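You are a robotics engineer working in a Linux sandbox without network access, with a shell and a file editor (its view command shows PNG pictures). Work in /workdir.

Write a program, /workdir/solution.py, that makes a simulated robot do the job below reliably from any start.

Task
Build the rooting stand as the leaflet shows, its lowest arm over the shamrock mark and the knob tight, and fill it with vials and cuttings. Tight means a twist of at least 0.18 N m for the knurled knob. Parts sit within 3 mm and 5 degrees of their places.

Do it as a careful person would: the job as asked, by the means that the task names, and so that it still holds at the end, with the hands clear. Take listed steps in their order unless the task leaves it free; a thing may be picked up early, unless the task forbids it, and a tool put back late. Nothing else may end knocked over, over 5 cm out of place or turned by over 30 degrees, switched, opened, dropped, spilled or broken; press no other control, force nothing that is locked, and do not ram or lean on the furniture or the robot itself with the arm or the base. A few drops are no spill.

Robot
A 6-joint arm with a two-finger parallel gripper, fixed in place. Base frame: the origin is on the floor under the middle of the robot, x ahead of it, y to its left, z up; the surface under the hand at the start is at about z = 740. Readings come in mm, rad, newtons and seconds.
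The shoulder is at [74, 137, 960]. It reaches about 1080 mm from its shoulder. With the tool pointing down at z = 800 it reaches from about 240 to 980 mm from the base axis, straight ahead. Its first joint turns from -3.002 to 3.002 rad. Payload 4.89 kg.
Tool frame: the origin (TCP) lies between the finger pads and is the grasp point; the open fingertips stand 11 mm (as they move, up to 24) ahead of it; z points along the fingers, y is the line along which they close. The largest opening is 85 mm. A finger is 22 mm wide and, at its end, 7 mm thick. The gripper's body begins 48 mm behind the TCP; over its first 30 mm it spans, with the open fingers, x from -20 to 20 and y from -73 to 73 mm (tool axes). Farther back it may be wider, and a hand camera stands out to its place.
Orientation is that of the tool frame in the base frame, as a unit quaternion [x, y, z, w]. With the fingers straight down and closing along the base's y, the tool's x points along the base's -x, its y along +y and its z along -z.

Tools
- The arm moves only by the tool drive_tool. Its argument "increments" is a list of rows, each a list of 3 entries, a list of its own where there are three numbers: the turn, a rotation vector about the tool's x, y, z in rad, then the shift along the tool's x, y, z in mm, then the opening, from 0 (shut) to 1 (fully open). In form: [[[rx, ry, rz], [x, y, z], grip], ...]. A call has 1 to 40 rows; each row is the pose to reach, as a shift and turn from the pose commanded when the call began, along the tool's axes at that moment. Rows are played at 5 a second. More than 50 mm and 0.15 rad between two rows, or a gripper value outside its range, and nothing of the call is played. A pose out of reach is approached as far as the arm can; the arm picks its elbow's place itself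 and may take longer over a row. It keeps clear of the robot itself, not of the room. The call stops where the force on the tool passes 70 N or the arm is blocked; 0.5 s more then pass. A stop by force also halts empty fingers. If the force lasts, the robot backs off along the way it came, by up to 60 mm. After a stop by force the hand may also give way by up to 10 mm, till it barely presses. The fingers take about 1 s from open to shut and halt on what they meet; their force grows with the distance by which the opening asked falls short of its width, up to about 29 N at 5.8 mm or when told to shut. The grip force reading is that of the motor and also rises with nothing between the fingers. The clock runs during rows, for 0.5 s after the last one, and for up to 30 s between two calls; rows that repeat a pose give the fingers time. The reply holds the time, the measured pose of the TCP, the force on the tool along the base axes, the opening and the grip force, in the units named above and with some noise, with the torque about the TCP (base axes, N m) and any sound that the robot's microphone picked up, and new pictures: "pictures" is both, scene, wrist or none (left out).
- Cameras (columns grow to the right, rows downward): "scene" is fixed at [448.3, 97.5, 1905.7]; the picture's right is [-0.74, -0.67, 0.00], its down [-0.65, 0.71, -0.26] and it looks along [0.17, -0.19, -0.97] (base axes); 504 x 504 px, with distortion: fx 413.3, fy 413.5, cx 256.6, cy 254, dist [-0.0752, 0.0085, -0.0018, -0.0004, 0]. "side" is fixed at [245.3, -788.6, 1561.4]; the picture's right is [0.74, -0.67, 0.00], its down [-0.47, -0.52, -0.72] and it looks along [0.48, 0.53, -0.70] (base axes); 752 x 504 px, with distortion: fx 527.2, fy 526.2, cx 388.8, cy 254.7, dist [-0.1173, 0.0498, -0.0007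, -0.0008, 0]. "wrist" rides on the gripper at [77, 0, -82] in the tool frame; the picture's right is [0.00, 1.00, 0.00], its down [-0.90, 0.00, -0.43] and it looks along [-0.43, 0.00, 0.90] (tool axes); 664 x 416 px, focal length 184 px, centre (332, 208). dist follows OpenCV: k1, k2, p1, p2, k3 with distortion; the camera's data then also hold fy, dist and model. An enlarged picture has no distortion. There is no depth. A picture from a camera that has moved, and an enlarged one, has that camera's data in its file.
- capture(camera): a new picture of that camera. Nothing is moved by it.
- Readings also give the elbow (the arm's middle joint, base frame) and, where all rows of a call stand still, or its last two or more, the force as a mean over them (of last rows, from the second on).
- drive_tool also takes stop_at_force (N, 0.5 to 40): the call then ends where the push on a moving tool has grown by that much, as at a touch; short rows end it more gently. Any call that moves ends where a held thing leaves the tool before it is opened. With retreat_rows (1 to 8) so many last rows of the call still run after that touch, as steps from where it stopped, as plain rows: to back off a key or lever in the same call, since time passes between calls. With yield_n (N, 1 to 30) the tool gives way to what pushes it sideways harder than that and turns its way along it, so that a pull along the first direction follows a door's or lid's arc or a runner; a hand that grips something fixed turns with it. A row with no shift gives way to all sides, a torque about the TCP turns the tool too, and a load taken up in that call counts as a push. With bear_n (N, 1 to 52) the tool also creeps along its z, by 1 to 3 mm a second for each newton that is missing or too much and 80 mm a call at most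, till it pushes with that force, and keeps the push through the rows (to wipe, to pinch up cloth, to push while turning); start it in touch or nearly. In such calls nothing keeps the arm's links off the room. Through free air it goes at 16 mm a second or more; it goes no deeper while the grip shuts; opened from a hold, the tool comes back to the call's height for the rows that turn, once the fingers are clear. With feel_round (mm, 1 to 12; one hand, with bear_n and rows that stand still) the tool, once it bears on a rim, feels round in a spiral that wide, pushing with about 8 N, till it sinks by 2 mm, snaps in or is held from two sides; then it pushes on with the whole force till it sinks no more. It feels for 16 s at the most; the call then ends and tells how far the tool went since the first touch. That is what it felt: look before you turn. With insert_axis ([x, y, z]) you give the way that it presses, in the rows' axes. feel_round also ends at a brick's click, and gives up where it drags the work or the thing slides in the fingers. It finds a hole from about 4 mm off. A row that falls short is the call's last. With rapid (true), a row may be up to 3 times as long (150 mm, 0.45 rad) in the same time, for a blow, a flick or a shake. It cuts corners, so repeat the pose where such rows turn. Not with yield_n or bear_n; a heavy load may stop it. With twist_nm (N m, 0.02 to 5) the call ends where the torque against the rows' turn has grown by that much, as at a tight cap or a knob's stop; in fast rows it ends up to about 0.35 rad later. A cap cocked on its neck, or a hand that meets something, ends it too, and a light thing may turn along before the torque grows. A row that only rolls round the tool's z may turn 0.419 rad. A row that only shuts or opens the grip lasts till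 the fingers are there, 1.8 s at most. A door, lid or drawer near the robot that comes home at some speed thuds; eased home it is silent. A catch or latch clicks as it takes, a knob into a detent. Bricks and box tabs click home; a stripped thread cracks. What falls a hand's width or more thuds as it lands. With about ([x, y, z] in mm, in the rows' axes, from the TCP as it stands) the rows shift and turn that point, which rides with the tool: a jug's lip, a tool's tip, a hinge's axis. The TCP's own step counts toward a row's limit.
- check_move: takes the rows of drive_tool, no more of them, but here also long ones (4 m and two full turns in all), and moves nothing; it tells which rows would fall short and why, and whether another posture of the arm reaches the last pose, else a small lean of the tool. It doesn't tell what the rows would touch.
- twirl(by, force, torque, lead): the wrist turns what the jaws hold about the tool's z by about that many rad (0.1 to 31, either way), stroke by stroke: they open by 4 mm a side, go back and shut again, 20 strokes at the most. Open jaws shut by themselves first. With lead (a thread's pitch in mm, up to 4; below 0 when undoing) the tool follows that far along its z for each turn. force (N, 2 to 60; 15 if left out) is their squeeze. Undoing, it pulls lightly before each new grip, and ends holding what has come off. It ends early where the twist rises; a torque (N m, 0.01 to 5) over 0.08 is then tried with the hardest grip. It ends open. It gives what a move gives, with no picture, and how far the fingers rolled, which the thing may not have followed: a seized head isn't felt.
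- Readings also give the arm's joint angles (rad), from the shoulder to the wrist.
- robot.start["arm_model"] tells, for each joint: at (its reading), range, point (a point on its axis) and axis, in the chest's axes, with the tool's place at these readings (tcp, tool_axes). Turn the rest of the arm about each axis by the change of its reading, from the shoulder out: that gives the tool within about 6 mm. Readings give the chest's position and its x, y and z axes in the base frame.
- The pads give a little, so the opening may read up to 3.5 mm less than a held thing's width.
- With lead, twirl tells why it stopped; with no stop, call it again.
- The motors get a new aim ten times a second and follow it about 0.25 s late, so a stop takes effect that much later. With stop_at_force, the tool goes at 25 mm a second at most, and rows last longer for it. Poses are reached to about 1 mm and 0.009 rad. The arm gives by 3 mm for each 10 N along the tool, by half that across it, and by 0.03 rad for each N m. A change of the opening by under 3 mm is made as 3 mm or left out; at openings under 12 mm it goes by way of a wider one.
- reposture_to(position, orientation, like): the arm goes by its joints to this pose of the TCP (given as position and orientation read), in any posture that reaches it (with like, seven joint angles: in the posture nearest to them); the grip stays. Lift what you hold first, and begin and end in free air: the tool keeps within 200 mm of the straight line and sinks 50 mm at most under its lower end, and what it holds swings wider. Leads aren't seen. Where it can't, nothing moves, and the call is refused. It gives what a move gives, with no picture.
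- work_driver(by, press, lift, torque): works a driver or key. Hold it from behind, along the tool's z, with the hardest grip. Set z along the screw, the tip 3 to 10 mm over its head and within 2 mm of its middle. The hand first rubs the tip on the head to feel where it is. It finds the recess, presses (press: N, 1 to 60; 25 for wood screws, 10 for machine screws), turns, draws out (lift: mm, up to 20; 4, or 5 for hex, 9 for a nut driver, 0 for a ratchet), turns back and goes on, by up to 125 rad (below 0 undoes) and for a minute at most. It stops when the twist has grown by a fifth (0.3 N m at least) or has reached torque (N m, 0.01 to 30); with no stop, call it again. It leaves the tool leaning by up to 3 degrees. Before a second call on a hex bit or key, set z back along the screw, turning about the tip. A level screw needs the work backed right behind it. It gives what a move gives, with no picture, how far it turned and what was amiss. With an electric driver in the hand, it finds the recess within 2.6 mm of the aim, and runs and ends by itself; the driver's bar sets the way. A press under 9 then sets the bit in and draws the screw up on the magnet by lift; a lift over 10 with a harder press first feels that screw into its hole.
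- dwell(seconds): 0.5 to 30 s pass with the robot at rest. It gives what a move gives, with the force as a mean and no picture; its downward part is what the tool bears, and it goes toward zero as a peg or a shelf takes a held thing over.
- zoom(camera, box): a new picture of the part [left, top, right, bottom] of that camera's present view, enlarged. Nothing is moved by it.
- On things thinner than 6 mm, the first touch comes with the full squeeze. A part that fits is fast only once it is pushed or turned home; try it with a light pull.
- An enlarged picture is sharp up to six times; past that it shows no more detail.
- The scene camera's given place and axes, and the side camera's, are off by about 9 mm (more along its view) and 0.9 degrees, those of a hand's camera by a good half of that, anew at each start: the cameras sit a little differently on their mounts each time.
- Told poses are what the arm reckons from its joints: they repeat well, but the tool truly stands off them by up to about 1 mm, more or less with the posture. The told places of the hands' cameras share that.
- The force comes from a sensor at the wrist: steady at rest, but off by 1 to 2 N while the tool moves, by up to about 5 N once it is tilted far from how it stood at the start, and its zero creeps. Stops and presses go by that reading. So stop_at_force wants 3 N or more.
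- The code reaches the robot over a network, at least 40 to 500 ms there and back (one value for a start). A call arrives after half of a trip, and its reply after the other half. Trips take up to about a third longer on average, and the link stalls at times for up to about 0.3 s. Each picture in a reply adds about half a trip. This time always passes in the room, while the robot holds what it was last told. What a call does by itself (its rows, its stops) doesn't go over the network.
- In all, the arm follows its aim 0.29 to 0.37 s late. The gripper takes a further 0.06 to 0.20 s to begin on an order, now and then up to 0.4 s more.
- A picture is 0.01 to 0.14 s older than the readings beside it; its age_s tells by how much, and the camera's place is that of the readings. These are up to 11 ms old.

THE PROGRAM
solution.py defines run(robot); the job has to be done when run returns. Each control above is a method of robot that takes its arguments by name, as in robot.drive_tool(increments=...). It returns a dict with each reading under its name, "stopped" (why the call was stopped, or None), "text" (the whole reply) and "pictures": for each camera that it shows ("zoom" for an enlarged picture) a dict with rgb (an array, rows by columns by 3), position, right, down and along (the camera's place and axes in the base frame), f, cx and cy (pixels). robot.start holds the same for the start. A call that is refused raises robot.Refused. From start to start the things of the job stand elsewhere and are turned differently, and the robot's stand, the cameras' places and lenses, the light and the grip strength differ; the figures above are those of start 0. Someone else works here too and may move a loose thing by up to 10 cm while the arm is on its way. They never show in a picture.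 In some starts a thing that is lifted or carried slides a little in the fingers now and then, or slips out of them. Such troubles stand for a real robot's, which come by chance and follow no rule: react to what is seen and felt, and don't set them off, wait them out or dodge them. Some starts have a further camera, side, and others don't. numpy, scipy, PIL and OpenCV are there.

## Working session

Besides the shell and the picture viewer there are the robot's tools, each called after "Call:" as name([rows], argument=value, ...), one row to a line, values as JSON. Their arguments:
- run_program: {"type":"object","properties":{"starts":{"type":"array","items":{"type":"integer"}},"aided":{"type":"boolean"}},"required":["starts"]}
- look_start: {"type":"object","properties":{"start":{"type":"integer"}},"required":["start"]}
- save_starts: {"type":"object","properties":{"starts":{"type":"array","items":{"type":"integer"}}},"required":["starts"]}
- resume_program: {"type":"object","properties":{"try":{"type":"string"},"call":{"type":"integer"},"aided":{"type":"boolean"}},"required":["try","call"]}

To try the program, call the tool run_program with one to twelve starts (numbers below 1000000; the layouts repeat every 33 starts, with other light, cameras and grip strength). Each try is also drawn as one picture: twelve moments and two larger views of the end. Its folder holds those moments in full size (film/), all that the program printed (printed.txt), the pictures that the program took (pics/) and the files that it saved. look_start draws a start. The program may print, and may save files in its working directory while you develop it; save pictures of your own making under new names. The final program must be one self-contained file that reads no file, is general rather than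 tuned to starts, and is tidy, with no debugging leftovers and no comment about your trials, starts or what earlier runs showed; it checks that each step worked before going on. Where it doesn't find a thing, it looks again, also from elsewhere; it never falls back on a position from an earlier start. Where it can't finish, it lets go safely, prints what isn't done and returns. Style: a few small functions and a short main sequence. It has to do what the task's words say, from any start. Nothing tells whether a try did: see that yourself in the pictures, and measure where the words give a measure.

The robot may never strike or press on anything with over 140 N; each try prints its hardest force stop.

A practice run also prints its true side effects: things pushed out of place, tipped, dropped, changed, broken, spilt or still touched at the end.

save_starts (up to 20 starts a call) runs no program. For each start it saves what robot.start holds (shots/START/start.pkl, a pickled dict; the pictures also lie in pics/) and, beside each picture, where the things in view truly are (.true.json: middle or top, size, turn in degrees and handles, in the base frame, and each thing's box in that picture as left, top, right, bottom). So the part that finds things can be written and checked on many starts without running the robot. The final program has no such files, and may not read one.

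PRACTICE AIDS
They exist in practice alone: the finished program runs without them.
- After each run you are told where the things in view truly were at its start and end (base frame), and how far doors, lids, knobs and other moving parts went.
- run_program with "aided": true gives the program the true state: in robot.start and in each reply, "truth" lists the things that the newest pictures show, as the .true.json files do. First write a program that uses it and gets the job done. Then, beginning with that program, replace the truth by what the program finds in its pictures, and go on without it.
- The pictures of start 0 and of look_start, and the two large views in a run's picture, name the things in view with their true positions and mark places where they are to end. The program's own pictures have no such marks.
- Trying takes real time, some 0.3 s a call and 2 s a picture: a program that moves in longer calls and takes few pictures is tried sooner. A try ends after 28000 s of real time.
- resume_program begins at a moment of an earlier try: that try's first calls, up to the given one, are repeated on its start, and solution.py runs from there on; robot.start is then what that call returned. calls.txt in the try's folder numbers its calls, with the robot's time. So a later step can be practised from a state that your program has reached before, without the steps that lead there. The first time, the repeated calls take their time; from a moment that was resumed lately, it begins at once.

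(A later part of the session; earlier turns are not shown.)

Call:
run_program(starts=[32,300,301,302,303,304,305,306,307,308,309,310])

```text
start 32: the program ran to its end; ended at 1579 s after 664 calls; force stops 0; side effects: none; picture: runs/069_start32/film.png
truly, at the start (base frame, mm): marble foot middle [664.0, 275.0, 838.0], turned -1.0 degrees; foot collar middle [742.0, 410.0, 746.0], turned 125.0 degrees; long sleeve middle [534.0, 252.0, 760.0], turned -41.0 degrees; oak arm middle [577.0, 567.0, 746.0], turned -56.0 degrees; spacer ring middle [807.0, 454.0, 748.0], turned 32.0 degrees; oak arm middle [664.0, 555.0, 746.0], turned 91.0 degrees; spacer ring middle [408.0, 485.0, 748.0], turned 126.0 degrees; oak arm middle [717.0, 551.0, 746.0], turned -89.0 degrees; spacer ring middle [806.0, 258.0, 748.0], turned 172.0 degrees; oak arm middle [816.0, 629.0, 746.0], turned -81.0 degrees; top washer middle [571.0, 449.0, 744.0], turned -31.0 degrees; blue vial middle [533.0, -51.0, 776.0], turned 77.0 degrees; spider plantlet middle [579.0, 137.0, 753.0], turned -5.0 degrees; blue vial middle [900.0, -133.0, 776.0], turned 65.0 degrees; purple cutting middle [504.0, -165.0, 756.0], turned 147.0 degrees; blue vial middle [661.0, 123.0, 776.0], turned -133.0 degrees
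truly, at the end (base frame, mm): marble foot middle [664.0, 275.0, 838.0], turned -2.0 degrees; foot collar middle [664.0, 275.0, 772.0], turned 137.0 degrees; long sleeve middle [665.0, 275.0, 798.0], turned -48.0 degrees; oak arm middle [664.0, 238.0, 824.0], turned -92.0 degrees; spacer ring middle [664.0, 275.0, 894.0], turned 27.0 degrees; oak arm middle [702.0, 274.0, 852.0], turned -2.0 degrees; spacer ring middle [664.0, 276.0, 838.0], turned 101.0 degrees; oak arm middle [665.0, 312.0, 880.0], turned 88.0 degrees; spacer ring middle [664.0, 275.0, 866.0], turned 178.0 degrees; oak arm middle [627.0, 276.0, 908.0], turned 178.0 degrees; top washer middle [665.0, 275.0, 918.0], turned -40.0 degrees; blue vial middle [590.0, 278.0, 890.0], turned -152.0 degrees; spider plantlet middle [660.0, 202.0, 858.0], turned -21.0 degrees; blue vial middle [667.0, 349.0, 862.0], turned 98.0 degrees; purple cutting middle [737.0, 270.0, 886.0], turned -138.0 degrees; blue vial middle [662.0, 200.0, 806.0], turned -137.0 degrees
The knob is tightened with 0.27 N m.
The stand is built and filled.

start 300: the program ran to its end; ended at 1469 s after 599 calls; force stops 0; side effects: none; picture: runs/069_start300/film.png
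truly, at the start (base frame, mm): marble foot middle [503.0, 463.0, 838.0], turned -49.0 degrees; foot collar middle [159.0, 453.0, 746.0], turned -124.0 degrees; long sleeve middle [385.0, 422.0, 760.0], turned 149.0 degrees; oak arm middle [30.0, 601.0, 746.0], turned -130.0 degrees; spacer ring middle [146.0, 718.0, 748.0], turned 144.0 degrees; oak arm middle [304.0, 787.0, 746.0], turned 151.0 degrees; spacer ring middle [151.0, 627.0, 748.0], turned 130.0 degrees; oak arm middle [9.0, 795.0, 746.0], turned -23.0 degrees; spacer ring middle [66.0, 467.0, 748.0], turned 161.0 degrees; oak arm middle [389.0, 593.0, 746.0], turned -43.0 degrees; top washer middle [301.0, 681.0, 744.0], turned 80.0 degrees; blue vial middle [532.0, 246.0, 776.0], turned 120.0 degrees; spider plantlet middle [800.0, 584.0, 753.0], turned -9.0 degrees; blue vial middle [632.0, 147.0, 776.0], turned 10.0 degrees; purple cutting middle [658.0, 384.0, 770.0], turned 48.0 degrees; blue vial middle [460.0, 329.0, 776.0], turned 109.0 degrees
truly, at the end (base frame, mm): marble foot middle [503.0, 463.0, 838.0], turned -49.0 degrees; foot collar middle [504.0, 463.0, 772.0], turned -94.0 degrees; long sleeve middle [503.0, 463.0, 798.0], turned 145.0 degrees; oak arm middle [475.0, 439.0, 824.0], turned -139.0 degrees; spacer ring middle [503.0, 463.0, 894.0], turned 135.0 degrees; oak arm middle [532.0, 488.0, 880.0], turned 41.0 degrees; spacer ring middle [503.0, 464.0, 866.0], turned 112.0 degrees; oak arm middle [528.0, 435.0, 852.0], turned -49.0 degrees; spacer ring middle [504.0, 464.0, 838.0], turned 152.0 degrees; oak arm middle [479.0, 492.0, 908.0], turned 130.0 degrees; top washer middle [504.0, 463.0, 918.0], turned 53.0 degrees; blue vial middle [456.0, 521.0, 890.0],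 turned 170.0 degrees; spider plantlet middle [556.0, 513.0, 914.0], turned 28.0 degrees; blue vial middle [447.0, 415.0, 806.0], turned 115.0 degrees; purple cutting middle [456.0, 517.0, 942.0], turned -81.0 degrees; blue vial middle [559.0, 513.0, 862.0], turned 69.0 degrees
The knob is tightened with 0.31 N m.
The stand is built and filled.

start 301: the program ran to its end; ended at 1301 s after 545 calls; force stops 0; side effects: none; picture: runs/069_start301/film.png
truly, at the start (base frame, mm): marble foot middle [388.0, 552.0, 838.0], turned -54.0 degrees; foot collar middle [244.0, 609.0, 746.0], turned -2.0 degrees; long sleeve middle [221.0, 766.0, 760.0], turned 163.0 degrees; oak arm middle [113.0, 834.0, 746.0], turned -60.0 degrees; spacer ring middle [205.0, 467.0, 748.0], turned -103.0 degrees; oak arm middle [92.0, 592.0, 746.0], turned 94.0 degrees; spacer ring middle [466.0, 664.0, 748.0], turned 80.0 degrees; oak arm middle [226.0, 890.0, 746.0], turned -63.0 degrees; spacer ring middle [265.0, 723.0, 748.0], turned 48.0 degrees; oak arm middle [343.0, 966.0, 746.0], turned 148.0 degrees; top washer middle [191.0, 702.0, 744.0], turned 83.0 degrees; blue vial middle [305.0, 346.0, 776.0], turned 163.0 degrees; spider plantlet middle [282.0, 273.0, 757.0], turned 16.0 degrees; blue vial middle [366.0, 357.0, 776.0], turned 135.0 degrees; purple cutting middle [644.0, 362.0, 770.0], turned -135.0 degrees; blue vial middle [773.0, 215.0, 776.0], turned 156.0 degrees
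truly, at the end (base frame, mm): marble foot middle [388.0, 552.0, 838.0], turned -52.0 degrees; foot collar middle [388.0, 551.0, 772.0], turned -21.0 degrees; long sleeve middle [389.0, 551.0, 798.0], turned 175.0 degrees; oak arm middle [411.0, 522.0, 852.0], turned -52.0 degrees; spacer ring middle [388.0, 552.0, 866.0], turned -114.0 degrees; oak arm middle [358.0, 529.0, 824.0], turned -143.0 degrees; spacer ring middle [388.0, 552.0, 894.0], turned 103.0 degrees; oak arm middle [418.0, 575.0, 880.0], turned 38.0 degrees; spacer ring middle [389.0, 552.0, 838.0], turned 51.0 degrees; oak arm middle [366.0, 581.0, 908.0], turned 127.0 degrees; top washer middle [387.0, 551.0, 918.0], turned 55.0 degrees; blue vial middle [343.0, 610.0, 890.0], turned 151.0 degrees; spider plantlet middle [327.0, 507.0, 858.0], turned 0.0 degrees; blue vial middle [447.0, 598.0, 862.0], turned 134.0 degrees; purple cutting middle [341.0, 612.0, 942.0], turned 136.0 degrees; blue vial middle [435.0, 493.0, 834.0], turned -151.0 degrees
The knob is tightened with 0.29 N m.
The stand is built and filled.

start 302: the program ran to its end; ended at 1524 s after 668 calls; force stops 0; side effects: none; picture: runs/069_start302/film.png
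truly, at the start (base frame, mm): marble foot middle [357.0, 612.0, 838.0], turned -45.0 degrees; foot collar middle [461.0, 680.0, 746.0], turned 76.0 degrees; long sleeve middle [117.0, 665.0, 760.0], turned -66.0 degrees; oak arm middle [-131.0, 773.0, 746.0], turned 147.0 degrees; spacer ring middle [263.0, 452.0, 748.0], turned 3.0 degrees; oak arm middle [23.0, 764.0, 746.0], turned -112.0 degrees; spacer ring middle [-54.0, 857.0, 748.0], turned 167.0 degrees; oak arm middle [126.0, 911.0, 746.0], turned -101.0 degrees; spacer ring middle [150.0, 520.0, 748.0], turned 54.0 degrees; oak arm middle [211.0, 978.0, 746.0], turned -57.0 degrees; top washer middle [276.0, 863.0, 744.0], turned -150.0 degrees; blue vial middle [726.0, 623.0, 776.0], turned -96.0 degrees; spider plantlet middle [489.0, 643.0, 755.0], turned -6.0 degrees; blue vial middle [329.0, 392.0, 776.0], turned 5.0 degrees; purple cutting middle [405.0, 490.0, 757.0], turned -69.0 degrees; blue vial middle [353.0, 456.0, 776.0], turned -176.0 degrees
truly, at the end (base frame, mm): marble foot middle [357.0, 612.0, 838.0], turned -45.0 degrees; foot collar middle [357.0, 612.0, 772.0], turned 146.0 degrees; long sleeve middle [357.0, 612.0, 798.0], turned -83.0 degrees; oak arm middle [330.0, 585.0, 824.0], turned -135.0 degrees; spacer ring middle [357.0, 612.0, 894.0], turned 17.0 degrees; oak arm middle [384.0, 585.0, 852.0], turned -45.0 degrees; spacer ring middle [357.0, 612.0, 838.0], turned 140.0 degrees; oak arm middle [385.0, 638.0, 880.0], turned 43.0 degrees; spacer ring middle [357.0, 612.0, 866.0], turned 41.0 degrees; oak arm middle [330.0, 638.0, 908.0], turned 134.0 degrees; top washer middle [357.0, 612.0, 918.0], turned -138.0 degrees; blue vial middle [305.0, 665.0, 890.0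], turned -95.0 degrees; spider plantlet middle [302.0, 558.0, 858.0], turned 48.0 degrees; blue vial middle [411.0, 664.0, 862.0], turned 5.0 degrees; purple cutting middle [303.0, 664.0, 942.0], turned -151.0 degrees; blue vial middle [410.0, 560.0, 834.0], turned 141.0 degrees
The knob is tightened with 0.31 N m.
The stand is built and filled.

start 303: the program ran to its end; ended at 1601 s after 601 calls; force stops 0; side effects: none; picture: runs/069_start303/film.png
truly, at the start (base frame, mm): marble foot middle [675.0, 276.0, 838.0], turned -89.0 degrees; foot collar middle [587.0, 112.0, 746.0], turned 84.0 degrees; long sleeve middle [843.0, 602.0, 760.0], turned 17.0 degrees; oak arm middle [544.0, 637.0, 746.0], turned -166.0 degrees; spacer ring middle [319.0, 404.0, 748.0], turned 102.0 degrees; oak arm middle [626.0, 406.0, 746.0], turned 158.0 degrees; spacer ring middle [744.0, 403.0, 748.0], turned -29.0 degrees; oak arm middle [664.0, 561.0, 746.0], turned 61.0 degrees; spacer ring middle [901.0, 529.0, 748.0], turned 146.0 degrees; oak arm middle [512.0, 350.0, 746.0], turned 112.0 degrees; top washer middle [521.0, 526.0, 744.0], turned 12.0 degrees; blue vial middle [436.0, 258.0, 776.0], turned 5.0 degrees; spider plantlet middle [293.0, -148.0, 754.0], turned 108.0 degrees; blue vial middle [582.0, 21.0, 776.0], turned -154.0 degrees; purple cutting middle [759.0, 188.0, 757.0], turned -170.0 degrees; blue vial middle [872.0, -53.0, 776.0], turned -81.0 degrees
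truly, at the end (base frame, mm): marble foot middle [675.0, 276.0, 838.0], turned -89.0 degrees; foot collar middle [675.0, 276.0, 772.0], turned 133.0 degrees; long sleeve middle [675.0, 276.0, 798.0], turned 77.0 degrees; oak arm middle [676.0, 239.0, 852.0], turned -89.0 degrees; spacer ring middle [676.0, 276.0, 838.0], turned 107.0 degrees; oak arm middle [713.0, 277.0, 880.0], turned 1.0 degrees; spacer ring middle [675.0, 277.0, 866.0], turned -38.0 degrees; oak arm middle [675.0, 313.0, 908.0], turned 91.0 degrees; spacer ring middle [675.0, 276.0, 894.0], turned 142.0 degrees; oak arm middle [638.0, 275.0, 824.0], turned -179.0 degrees; top washer middle [675.0, 275.0, 918.0], turned -14.0 degrees; blue vial middle [600.0, 274.0, 806.0], turned -149.0 degrees; spider plantlet middle [749.0, 279.0, 914.0], turned -34.0 degrees; blue vial middle [750.0, 277.0, 862.0], turned -133.0 degrees; purple cutting middle [671.0, 353.0, 942.0], turned 139.0 degrees; blue vial middle [677.0, 201.0, 834.0], turned -68.0 degrees
The knob is tightened with 0.30 N m.
The stand is built and filled.

start 304: the program ran to its end; ended at 1335 s after 545 calls; force stops 0; side effects: none; picture: runs/069_start304/film.png
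truly, at the start (base frame, mm): marble foot middle [310.0, 432.0, 838.0], turned -74.0 degrees; foot collar middle [473.0, 651.0, 746.0], turned 151.0 degrees; long sleeve middle [73.0, 591.0, 760.0], turned 179.0 degrees; oak arm middle [40.0, 729.0, 746.0], turned 137.0 degrees; spacer ring middle [528.0, 612.0, 748.0], turned -177.0 degrees; oak arm middle [213.0, 684.0, 746.0], turned -8.0 degrees; spacer ring middle [333.0, 882.0, 748.0], turned 75.0 degrees; oak arm middle [371.0, 786.0, 746.0], turned -61.0 degrees; spacer ring middle [327.0, 650.0, 748.0], turned -101.0 degrees; oak arm middle [189.0, 926.0, 746.0], turned -92.0 degrees; top washer middle [385.0, 570.0, 744.0], turned -106.0 degrees; blue vial middle [481.0, 487.0, 776.0], turned -49.0 degrees; spider plantlet middle [890.0, 257.0, 753.0], turned -126.0 degrees; blue vial middle [473.0, 210.0, 776.0], turned -106.0 degrees; purple cutting middle [484.0, 408.0, 757.0], turned 160.0 degrees; blue vial middle [548.0, 501.0, 776.0], turned 149.0 degrees
truly, at the end (base frame, mm): marble foot middle [311.0, 432.0, 838.0], turned -75.0 degrees; foot collar middle [310.0, 432.0, 772.0], turned 167.0 degrees; long sleeve middle [310.0, 432.0, 798.0], turned -172.0 degrees; oak arm middle [321.0, 396.0, 852.0], turned -74.0 degrees; spacer ring middle [310.0, 432.0, 866.0], turned -171.0 degrees; oak arm middle [274.0, 422.0, 824.0], turned -165.0 degrees; spacer ring middle [311.0, 432.0, 894.0], turned 75.0 degrees; oak arm middle [347.0, 443.0, 880.0], turned 16.0 degrees; spacer ring middle [311.0, 432.0, 838.0], turned -90.0 degrees; oak arm middle [301.0, 468.0, 908.0], turned 105.0 degrees; top washer middle [311.0, 431.0, 918.0], turned -111.0 degrees; blue vial middle [384.0, 453.0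, 862.0], turned -25.0 degrees; spider plantlet middle [382.0, 452.0, 914.0], turned 66.0 degrees; blue vial middle [238.0, 412.0, 806.0], turned 177.0 degrees; purple cutting middle [288.0, 502.0, 942.0], turned -170.0 degrees; blue vial middle [291.0, 504.0, 890.0], turned -174.0 degrees
The knob is tightened with 0.26 N m.
The stand is built and filled.

start 305: the program ran to its end; ended at 1419 s after 551 calls; force stops 0; side effects: none; picture: runs/069_start305/film.png
truly, at the start (base frame, mm): marble foot middle [592.0, 187.0, 838.0], turned -91.0 degrees; foot collar middle [722.0, 244.0, 746.0], turned -50.0 degrees; long sleeve middle [808.0, 548.0, 760.0], turned -154.0 degrees; oak arm middle [348.0, 417.0, 746.0], turned 146.0 degrees; spacer ring middle [562.0, 635.0, 748.0], turned -11.0 degrees; oak arm middle [669.0, 366.0, 746.0], turned -164.0 degrees; spacer ring middle [498.0, 329.0, 748.0], turned -78.0 degrees; oak arm middle [479.0, 452.0, 746.0], turned -1.0 degrees; spacer ring middle [579.0, 476.0, 748.0], turned -177.0 degrees; oak arm middle [678.0, 522.0, 746.0], turned 82.0 degrees; top washer middle [680.0, 693.0, 744.0], turned 112.0 degrees; blue vial middle [772.0, 4.0, 776.0], turned 45.0 degrees; spider plantlet middle [477.0, 186.0, 754.0], turned -70.0 degrees; blue vial middle [625.0, -260.0, 776.0], turned -149.0 degrees; purple cutting middle [674.0, -298.0, 753.0], turned 118.0 degrees; blue vial middle [415.0, -39.0, 776.0], turned -31.0 degrees
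truly, at the end (base frame, mm): marble foot middle [592.0, 187.0, 838.0], turned -91.0 degrees; foot collar middle [591.0, 187.0, 772.0], turned -76.0 degrees; long sleeve middle [591.0, 187.0, 798.0], turned -173.0 degrees; oak arm middle [629.0, 186.0, 880.0], turned -2.0 degrees; spacer ring middle [592.0, 187.0, 894.0], turned -42.0 degrees; oak arm middle [593.0, 224.0, 908.0], turned 88.0 degrees; spacer ring middle [592.0, 187.0, 838.0], turned -91.0 degrees; oak arm middle [555.0, 188.0, 824.0], turned 178.0 degrees; spacer ring middle [592.0, 188.0, 866.0], turned 157.0 degrees; oak arm middle [591.0, 150.0, 852.0], turned -92.0 degrees; top washer middle [592.0, 187.0, 918.0], turned 81.0 degrees; blue vial middle [667.0, 184.0, 862.0], turned 35.0 degrees; spider plantlet middle [665.0, 186.0, 914.0], turned -25.0 degrees; blue vial middle [590.0, 113.0, 834.0], turned -130.0 degrees; purple cutting middle [595.0, 260.0, 942.0], turned -61.0 degrees; blue vial middle [594.0, 262.0, 890.0], turned -31.0 degrees
The knob is tightened with 0.26 N m.
The stand is built and filled.

start 306: the program ran to its end; ended at 1495 s after 610 calls; force stops 0; side effects: none; picture: runs/069_start306/film.png
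truly, at the start (base frame, mm): marble foot middle [376.0, 613.0, 838.0], turned -49.0 degrees; foot collar middle [144.0, 711.0, 746.0], turned 94.0 degrees; long sleeve middle [511.0, 557.0, 760.0], turned -128.0 degrees; oak arm middle [95.0, 873.0, 746.0], turned -105.0 degrees; spacer ring middle [302.0, 861.0, 748.0], turned 42.0 degrees; oak arm middle [-37.0, 665.0, 746.0], turned -157.0 degrees; spacer ring middle [88.0, 662.0, 748.0], turned -44.0 degrees; oak arm middle [148.0, 583.0, 746.0], turned -136.0 degrees; spacer ring middle [495.0, 672.0, 748.0], turned 38.0 degrees; oak arm middle [214.0, 960.0, 746.0], turned -20.0 degrees; top washer middle [266.0, 670.0, 744.0], turned 50.0 degrees; blue vial middle [387.0, 335.0, 776.0], turned 60.0 degrees; spider plantlet middle [164.0, 404.0, 757.0], turned -120.0 degrees; blue vial middle [373.0, 234.0, 776.0], turned 170.0 degrees; purple cutting middle [623.0, 248.0, 757.0], turned 78.0 degrees; blue vial middle [392.0, 772.0, 776.0], turned -72.0 degrees
truly, at the end (base frame, mm): marble foot middle [376.0, 613.0, 838.0], turned -49.0 degrees; foot collar middle [376.0, 613.0, 772.0], turned 90.0 degrees; long sleeve middle [376.0, 613.0, 798.0], turned -136.0 degrees; oak arm middle [404.0, 637.0, 880.0], turned 41.0 degrees; spacer ring middle [375.0, 613.0, 894.0], turned 32.0 degrees; oak arm middle [348.0, 588.0, 824.0], turned -139.0 degrees; spacer ring middle [375.0, 613.0, 866.0], turned -50.0 degrees; oak arm middle [400.0, 585.0, 852.0], turned -49.0 degrees; spacer ring middle [376.0, 613.0, 838.0], turned 35.0 degrees; oak arm middle [351.0, 641.0, 908.0], turned 131.0 degrees; top washer middle [375.0, 612.0, 918.0], turned 35.0 degrees; blue vial middle [319.0, 563.0, 806.0],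 turned -90.0 degrees; spider plantlet middle [434.0, 660.0, 914.0], turned 164.0 degrees; blue vial middle [327.0, 670.0, 890.0], turned 169.0 degrees; purple cutting middle [424.0, 553.0, 886.0], turned -121.0 degrees; blue vial middle [432.0, 663.0, 862.0], turned -109.0 degrees
The knob is tightened with 0.28 N m.
The stand is built and filled.

start 307: the program ran to its end; ended at 1379 s after 602 calls; force stops 0; side effects: none; picture: runs/069_start307/film.png
truly, at the start (base frame, mm): marble foot middle [673.0, -146.0, 838.0], turned -74.0 degrees; foot collar middle [513.0, -21.0, 746.0], turned 85.0 degrees; long sleeve middle [749.0, 244.0, 760.0], turned -19.0 degrees; oak arm middle [773.0, 81.0, 746.0], turned -104.0 degrees; spacer ring middle [842.0, 146.0, 748.0], turned 125.0 degrees; oak arm middle [567.0, 197.0, 746.0], turned 126.0 degrees; spacer ring middle [583.0, 371.0, 748.0], turned -73.0 degrees; oak arm middle [833.0, 264.0, 746.0], turned 128.0 degrees; spacer ring middle [752.0, 310.0, 748.0], turned 73.0 degrees; oak arm middle [578.0, 59.0, 746.0], turned 167.0 degrees; top washer middle [498.0, -149.0, 744.0], turned 86.0 degrees; blue vial middle [803.0, -191.0, 776.0], turned 106.0 degrees; spider plantlet middle [390.0, -498.0, 753.0], turned 42.0 degrees; blue vial middle [765.0, -576.0, 776.0], turned 72.0 degrees; purple cutting middle [925.0, -542.0, 757.0], turned 11.0 degrees; blue vial middle [432.0, -433.0, 776.0], turned -120.0 degrees
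truly, at the end (base frame, mm): marble foot middle [673.0, -146.0, 838.0], turned -75.0 degrees; foot collar middle [673.0, -146.0, 772.0], turned 71.0 degrees; long sleeve middle [673.0, -146.0, 798.0], turned -38.0 degrees; oak arm middle [709.0, -136.0, 880.0], turned 15.0 degrees; spacer ring middle [674.0, -146.0, 894.0], turned 104.0 degrees; oak arm middle [637.0, -156.0, 824.0], turned -165.0 degrees; spacer ring middle [674.0, -146.0, 838.0], turned -82.0 degrees; oak arm middle [684.0, -182.0, 852.0], turned -75.0 degrees; spacer ring middle [673.0, -146.0, 866.0], turned 93.0 degrees; oak arm middle [664.0, -110.0, 908.0], turned 104.0 degrees; top washer middle [673.0, -147.0, 918.0], turned 94.0 degrees; blue vial middle [656.0, -73.0, 890.0], turned 123.0 degrees; spider plantlet middle [602.0, -163.0, 858.0], turned -58.0 degrees; blue vial middle [602.0, -165.0, 806.0], turned 139.0 degrees; purple cutting middle [653.0, -71.0, 942.0], turned 118.0 degrees; blue vial middle [745.0, -126.0, 862.0], turned -77.0 degrees
The knob is tightened with 0.36 N m.
The stand is built and filled.

start 308: the program ran to its end; ended at 1342 s after 529 calls; force stops 0; side effects: none; picture: runs/069_start308/film.png
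truly, at the start (base frame, mm): marble foot middle [352.0, 667.0, 838.0], turned 147.0 degrees; foot collar middle [-39.0, 589.0, 746.0], turned 16.0 degrees; long sleeve middle [174.0, 543.0, 760.0], turned -55.0 degrees; oak arm middle [-57.0, 767.0, 746.0], turned -48.0 degrees; spacer ring middle [267.0, 505.0, 748.0], turned 65.0 degrees; oak arm middle [116.0, 659.0, 746.0], turned -64.0 degrees; spacer ring middle [287.0, 559.0, 748.0], turned 121.0 degrees; oak arm middle [24.0, 927.0, 746.0], turned 44.0 degrees; spacer ring middle [126.0, 775.0, 748.0], turned -129.0 degrees; oak arm middle [231.0, 929.0, 746.0], turned -155.0 degrees; top washer middle [164.0, 864.0, 744.0], turned 59.0 degrees; blue vial middle [700.0, 323.0, 776.0], turned 90.0 degrees; spider plantlet middle [260.0, 460.0, 756.0], turned -88.0 degrees; blue vial middle [438.0, 506.0, 776.0], turned 117.0 degrees; purple cutting middle [670.0, 270.0, 753.0], turned -58.0 degrees; blue vial middle [253.0, 291.0, 776.0], turned -90.0 degrees
truly, at the end (base frame, mm): marble foot middle [352.0, 667.0, 838.0], turned 147.0 degrees; foot collar middle [352.0, 667.0, 772.0], turned 12.0 degrees; long sleeve middle [352.0, 667.0, 798.0], turned -153.0 degrees; oak arm middle [332.0, 635.0, 880.0], turned -123.0 degrees; spacer ring middle [352.0, 667.0, 866.0], turned 85.0 degrees; oak arm middle [372.0, 699.0, 824.0], turned 57.0 degrees; spacer ring middle [351.0, 667.0, 894.0], turned 123.0 degrees; oak arm middle [320.0, 687.0, 852.0], turned 147.0 degrees; spacer ring middle [352.0, 667.0, 838.0], turned -134.0 degrees; oak arm middle [383.0, 646.0, 908.0], turned -33.0 degrees; top washer middle [351.0, 668.0, 918.0], turned 43.0 degrees; blue vial middle [393.0, 729.0, 806.0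], turned -33.0 degrees; spider plantlet middle [395.0, 731.0, 858.0], turned -105.0 degrees; blue vial middle [289.0, 708.0, 834.0], turned 162.0 degrees; purple cutting middle [291.0, 708.0, 886.0], turned -13.0 degrees; blue vial middle [416.0, 626.0, 890.0], turned -71.0 degrees
The knob is tightened with 0.27 N m.
The stand is built and filled.

start 309: the program ran to its end; ended at 1519 s after 634 calls; force stops 0; side effects: none; picture: runs/069_start309/film.png
truly, at the start (base frame, mm): marble foot middle [635.0, 230.0, 838.0], turned -90.0 degrees; foot collar middle [478.0, 289.0, 746.0], turned 166.0 degrees; long sleeve middle [681.0, 350.0, 760.0], turned -73.0 degrees; oak arm middle [352.0, 525.0, 746.0], turned 107.0 degrees; spacer ring middle [598.0, 447.0, 748.0], turned -61.0 degrees; oak arm middle [725.0, 466.0, 746.0], turned 3.0 degrees; spacer ring middle [848.0, 489.0, 748.0], turned -152.0 degrees; oak arm middle [575.0, 678.0, 746.0], turned 168.0 degrees; spacer ring middle [573.0, 536.0, 748.0], turned 157.0 degrees; oak arm middle [926.0, 550.0, 746.0], turned 5.0 degrees; top washer middle [726.0, 695.0, 744.0], turned -21.0 degrees; blue vial middle [415.0, 121.0, 776.0], turned -118.0 degrees; spider plantlet middle [764.0, 105.0, 753.0], turned -99.0 degrees; blue vial middle [766.0, 191.0, 776.0], turned 145.0 degrees; purple cutting middle [567.0, -189.0, 756.0], turned 89.0 degrees; blue vial middle [528.0, -220.0, 776.0], turned 46.0 degrees
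truly, at the end (base frame, mm): marble foot middle [635.0, 230.0, 838.0], turned -89.0 degrees; foot collar middle [636.0, 229.0, 772.0], turned 140.0 degrees; long sleeve middle [635.0, 229.0, 798.0], turned -79.0 degrees; oak arm middle [598.0, 228.0, 824.0], turned -178.0 degrees; spacer ring middle [635.0, 229.0, 866.0], turned -77.0 degrees; oak arm middle [673.0, 230.0, 880.0], turned 1.0 degrees; spacer ring middle [635.0, 230.0, 894.0], turned -160.0 degrees; oak arm middle [635.0, 192.0, 852.0], turned -89.0 degrees; spacer ring middle [634.0, 229.0, 838.0], turned 130.0 degrees; oak arm middle [634.0, 268.0, 908.0], turned 92.0 degrees; top washer middle [635.0, 229.0, 918.0], turned -44.0 degrees; blue vial middle [633.0, 305.0, 890.0], turned -135.0 degrees; spider plantlet middle [708.0, 233.0, 914.0], turned -11.0 degrees; blue vial middle [710.0, 231.0, 862.0], turned 161.0 degrees; purple cutting middle [638.0, 155.0, 886.0], turned 33.0 degrees; blue vial middle [636.0, 154.0, 834.0], turned 67.0 degrees
The knob is tightened with 0.26 N m.
The stand is built and filled.

start 310: the program ran to its end; ended at 1528 s after 595 calls; force stops 0; side effects: none; picture: runs/069_start310/film.png
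truly, at the start (base frame, mm): marble foot middle [388.0, 520.0, 838.0], turned -51.0 degrees; foot collar middle [372.0, 356.0, 746.0], turned -41.0 degrees; long sleeve middle [473.0, 632.0, 760.0], turned -48.0 degrees; oak arm middle [200.0, 546.0, 746.0], turned -134.0 degrees; spacer ring middle [296.0, 684.0, 748.0], turned 12.0 degrees; oak arm middle [59.0, 733.0, 746.0], turned -48.0 degrees; spacer ring middle [359.0, 904.0, 748.0], turned 41.0 degrees; oak arm middle [168.0, 757.0, 746.0], turned -23.0 degrees; spacer ring middle [307.0, 801.0, 748.0], turned -149.0 degrees; oak arm middle [208.0, 870.0, 746.0], turned 143.0 degrees; top washer middle [429.0, 669.0, 744.0], turned -89.0 degrees; blue vial middle [386.0, 271.0, 776.0], turned 44.0 degrees; spider plantlet middle [490.0, 215.0, 753.0], turned 5.0 degrees; blue vial middle [688.0, 455.0, 776.0], turned -29.0 degrees; purple cutting middle [804.0, 587.0, 757.0], turned 172.0 degrees; blue vial middle [353.0, 228.0, 776.0], turned -47.0 degrees
truly, at the end (base frame, mm): marble foot middle [388.0, 520.0, 838.0], turned -51.0 degrees; foot collar middle [388.0, 520.0, 772.0], turned -32.0 degrees; long sleeve middle [389.0, 520.0, 798.0], turned -41.0 degrees; oak arm middle [359.0, 496.0, 824.0], turned -141.0 degrees; spacer ring middle [388.0, 520.0, 838.0], turned -6.0 degrees; oak arm middle [412.0, 491.0, 852.0], turned -51.0 degrees; spacer ring middle [389.0, 520.0, 894.0], turned 28.0 degrees; oak arm middle [417.0, 544.0, 880.0], turned 39.0 degrees; spacer ring middle [388.0, 520.0, 866.0], turned -156.0 degrees; oak arm middle [365.0, 549.0, 908.0], turned 128.0 degrees; top washer middle [388.0, 520.0, 918.0], turned -109.0 degrees; blue vial middle [331.0, 473.0, 806.0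], turned -35.0 degrees; spider plantlet middle [333.0, 475.0, 858.0], turned -99.0 degrees; blue vial middle [447.0, 567.0, 862.0], turned -50.0 degrees; purple cutting middle [339.0, 578.0, 942.0], turned -171.0 degrees; blue vial middle [343.0, 579.0, 890.0], turned -43.0 degrees
The knob is tightened with 0.28 N m.
The stand is built and filled.
```

```bash
cd /workdir && cmp solution.py final_b.py && echo same && ls runs/069_start32 runs/069_start32/film && ls runs/069_start32/pics | tail -12 && for s in 32 300 301 302 303 304 305 306 307 308 309 310; do echo $s $(cat runs/069_start$s/printed.txt | tr '\n' ' ') "| sounds:" $(grep -ci "thud\|crack" runs/069_start$s/calls.txt); done; tail -5 runs/069_start32/calls.txt | cut -c1-300
```

```text
same
runs/069_start32:
calls.txt
film
film.png
pics
printed.txt
solution.py

runs/069_start32/film:
00_0s.png
01_39s.png
02_111s.png
03_167s.png
04_234s.png
05_324s.png
06_513s.png
07_790s.png
08_1029s.png
09_1202s.png
10_1406s.png
11_1579s.png
709_zoom.json
709_zoom.png
711_zoom.json
711_zoom.png
714_zoom.json
714_zoom.png
716_zoom.json
716_zoom.png
718_zoom.json
718_zoom.png
720_zoom.json
720_zoom.png
32 The knob is tightened with 0.27 N m. The stand is built and filled. | sounds: 0
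300 The knob is tightened with 0.31 N m. The stand is built and filled. | sounds: 0
301 The knob is tightened with 0.29 N m. The stand is built and filled. | sounds: 0
302 The knob is tightened with 0.31 N m. The stand is built and filled. | sounds: 0
303 The knob is tightened with 0.30 N m. The stand is built and filled. | sounds: 0
304 The knob is tightened with 0.26 N m. The stand is built and filled. | sounds: 0
305 The knob is tightened with 0.26 N m. The stand is built and filled. | sounds: 0
306 The knob is tightened with 0.28 N m. The stand is built and filled. | sounds: 0
307 The knob is tightened with 0.36 N m. The stand is built and filled. | sounds: 0
308 The knob is tightened with 0.27 N m. The stand is built and filled. | sounds: 0
309 The knob is tightened with 0.26 N m. The stand is built and filled. | sounds: 0
310 The knob is tightened with 0.28 N m. The stand is built and filled. | sounds: 0
660 1567.6 s drive_tool
661 1567.8 s zoom
662 1570.9 s drive_tool
663 1571.1 s zoom
664 1578.6 s drive_tool
```

```bash
cd /workdir && cat > dev/ends.py <<'E'
import sys,glob,cv2,numpy as np
run=int(sys.argv[1]); starts=sys.argv[2:]
rows=[]
for s in starts:
    fs=sorted(glob.glob(f'runs/{run:03d}_start{s}/pics/*_zoom.png'),key=lambda f:int(f.split('/')[-1].split('_')[0]))
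    ims=[cv2.resize(cv2.imread(f),(498,312)) for f in (fs[-6],fs[-1])]
    cv2.putText(ims[0],s,(5,25),0,.9,(0,255,255),2); rows.append(np.hstack(ims))
while len(rows)%2: rows.append(rows[0]*0)
cv2.imwrite('pics/ends.png',np.vstack([np.hstack(rows[i:i+2]) for i in range(0,len(rows),2)]))
E
python3 dev/ends.py 69 32 300 301 302 303 304 305 306 307 308 309 310
```

```text
(no output)
```

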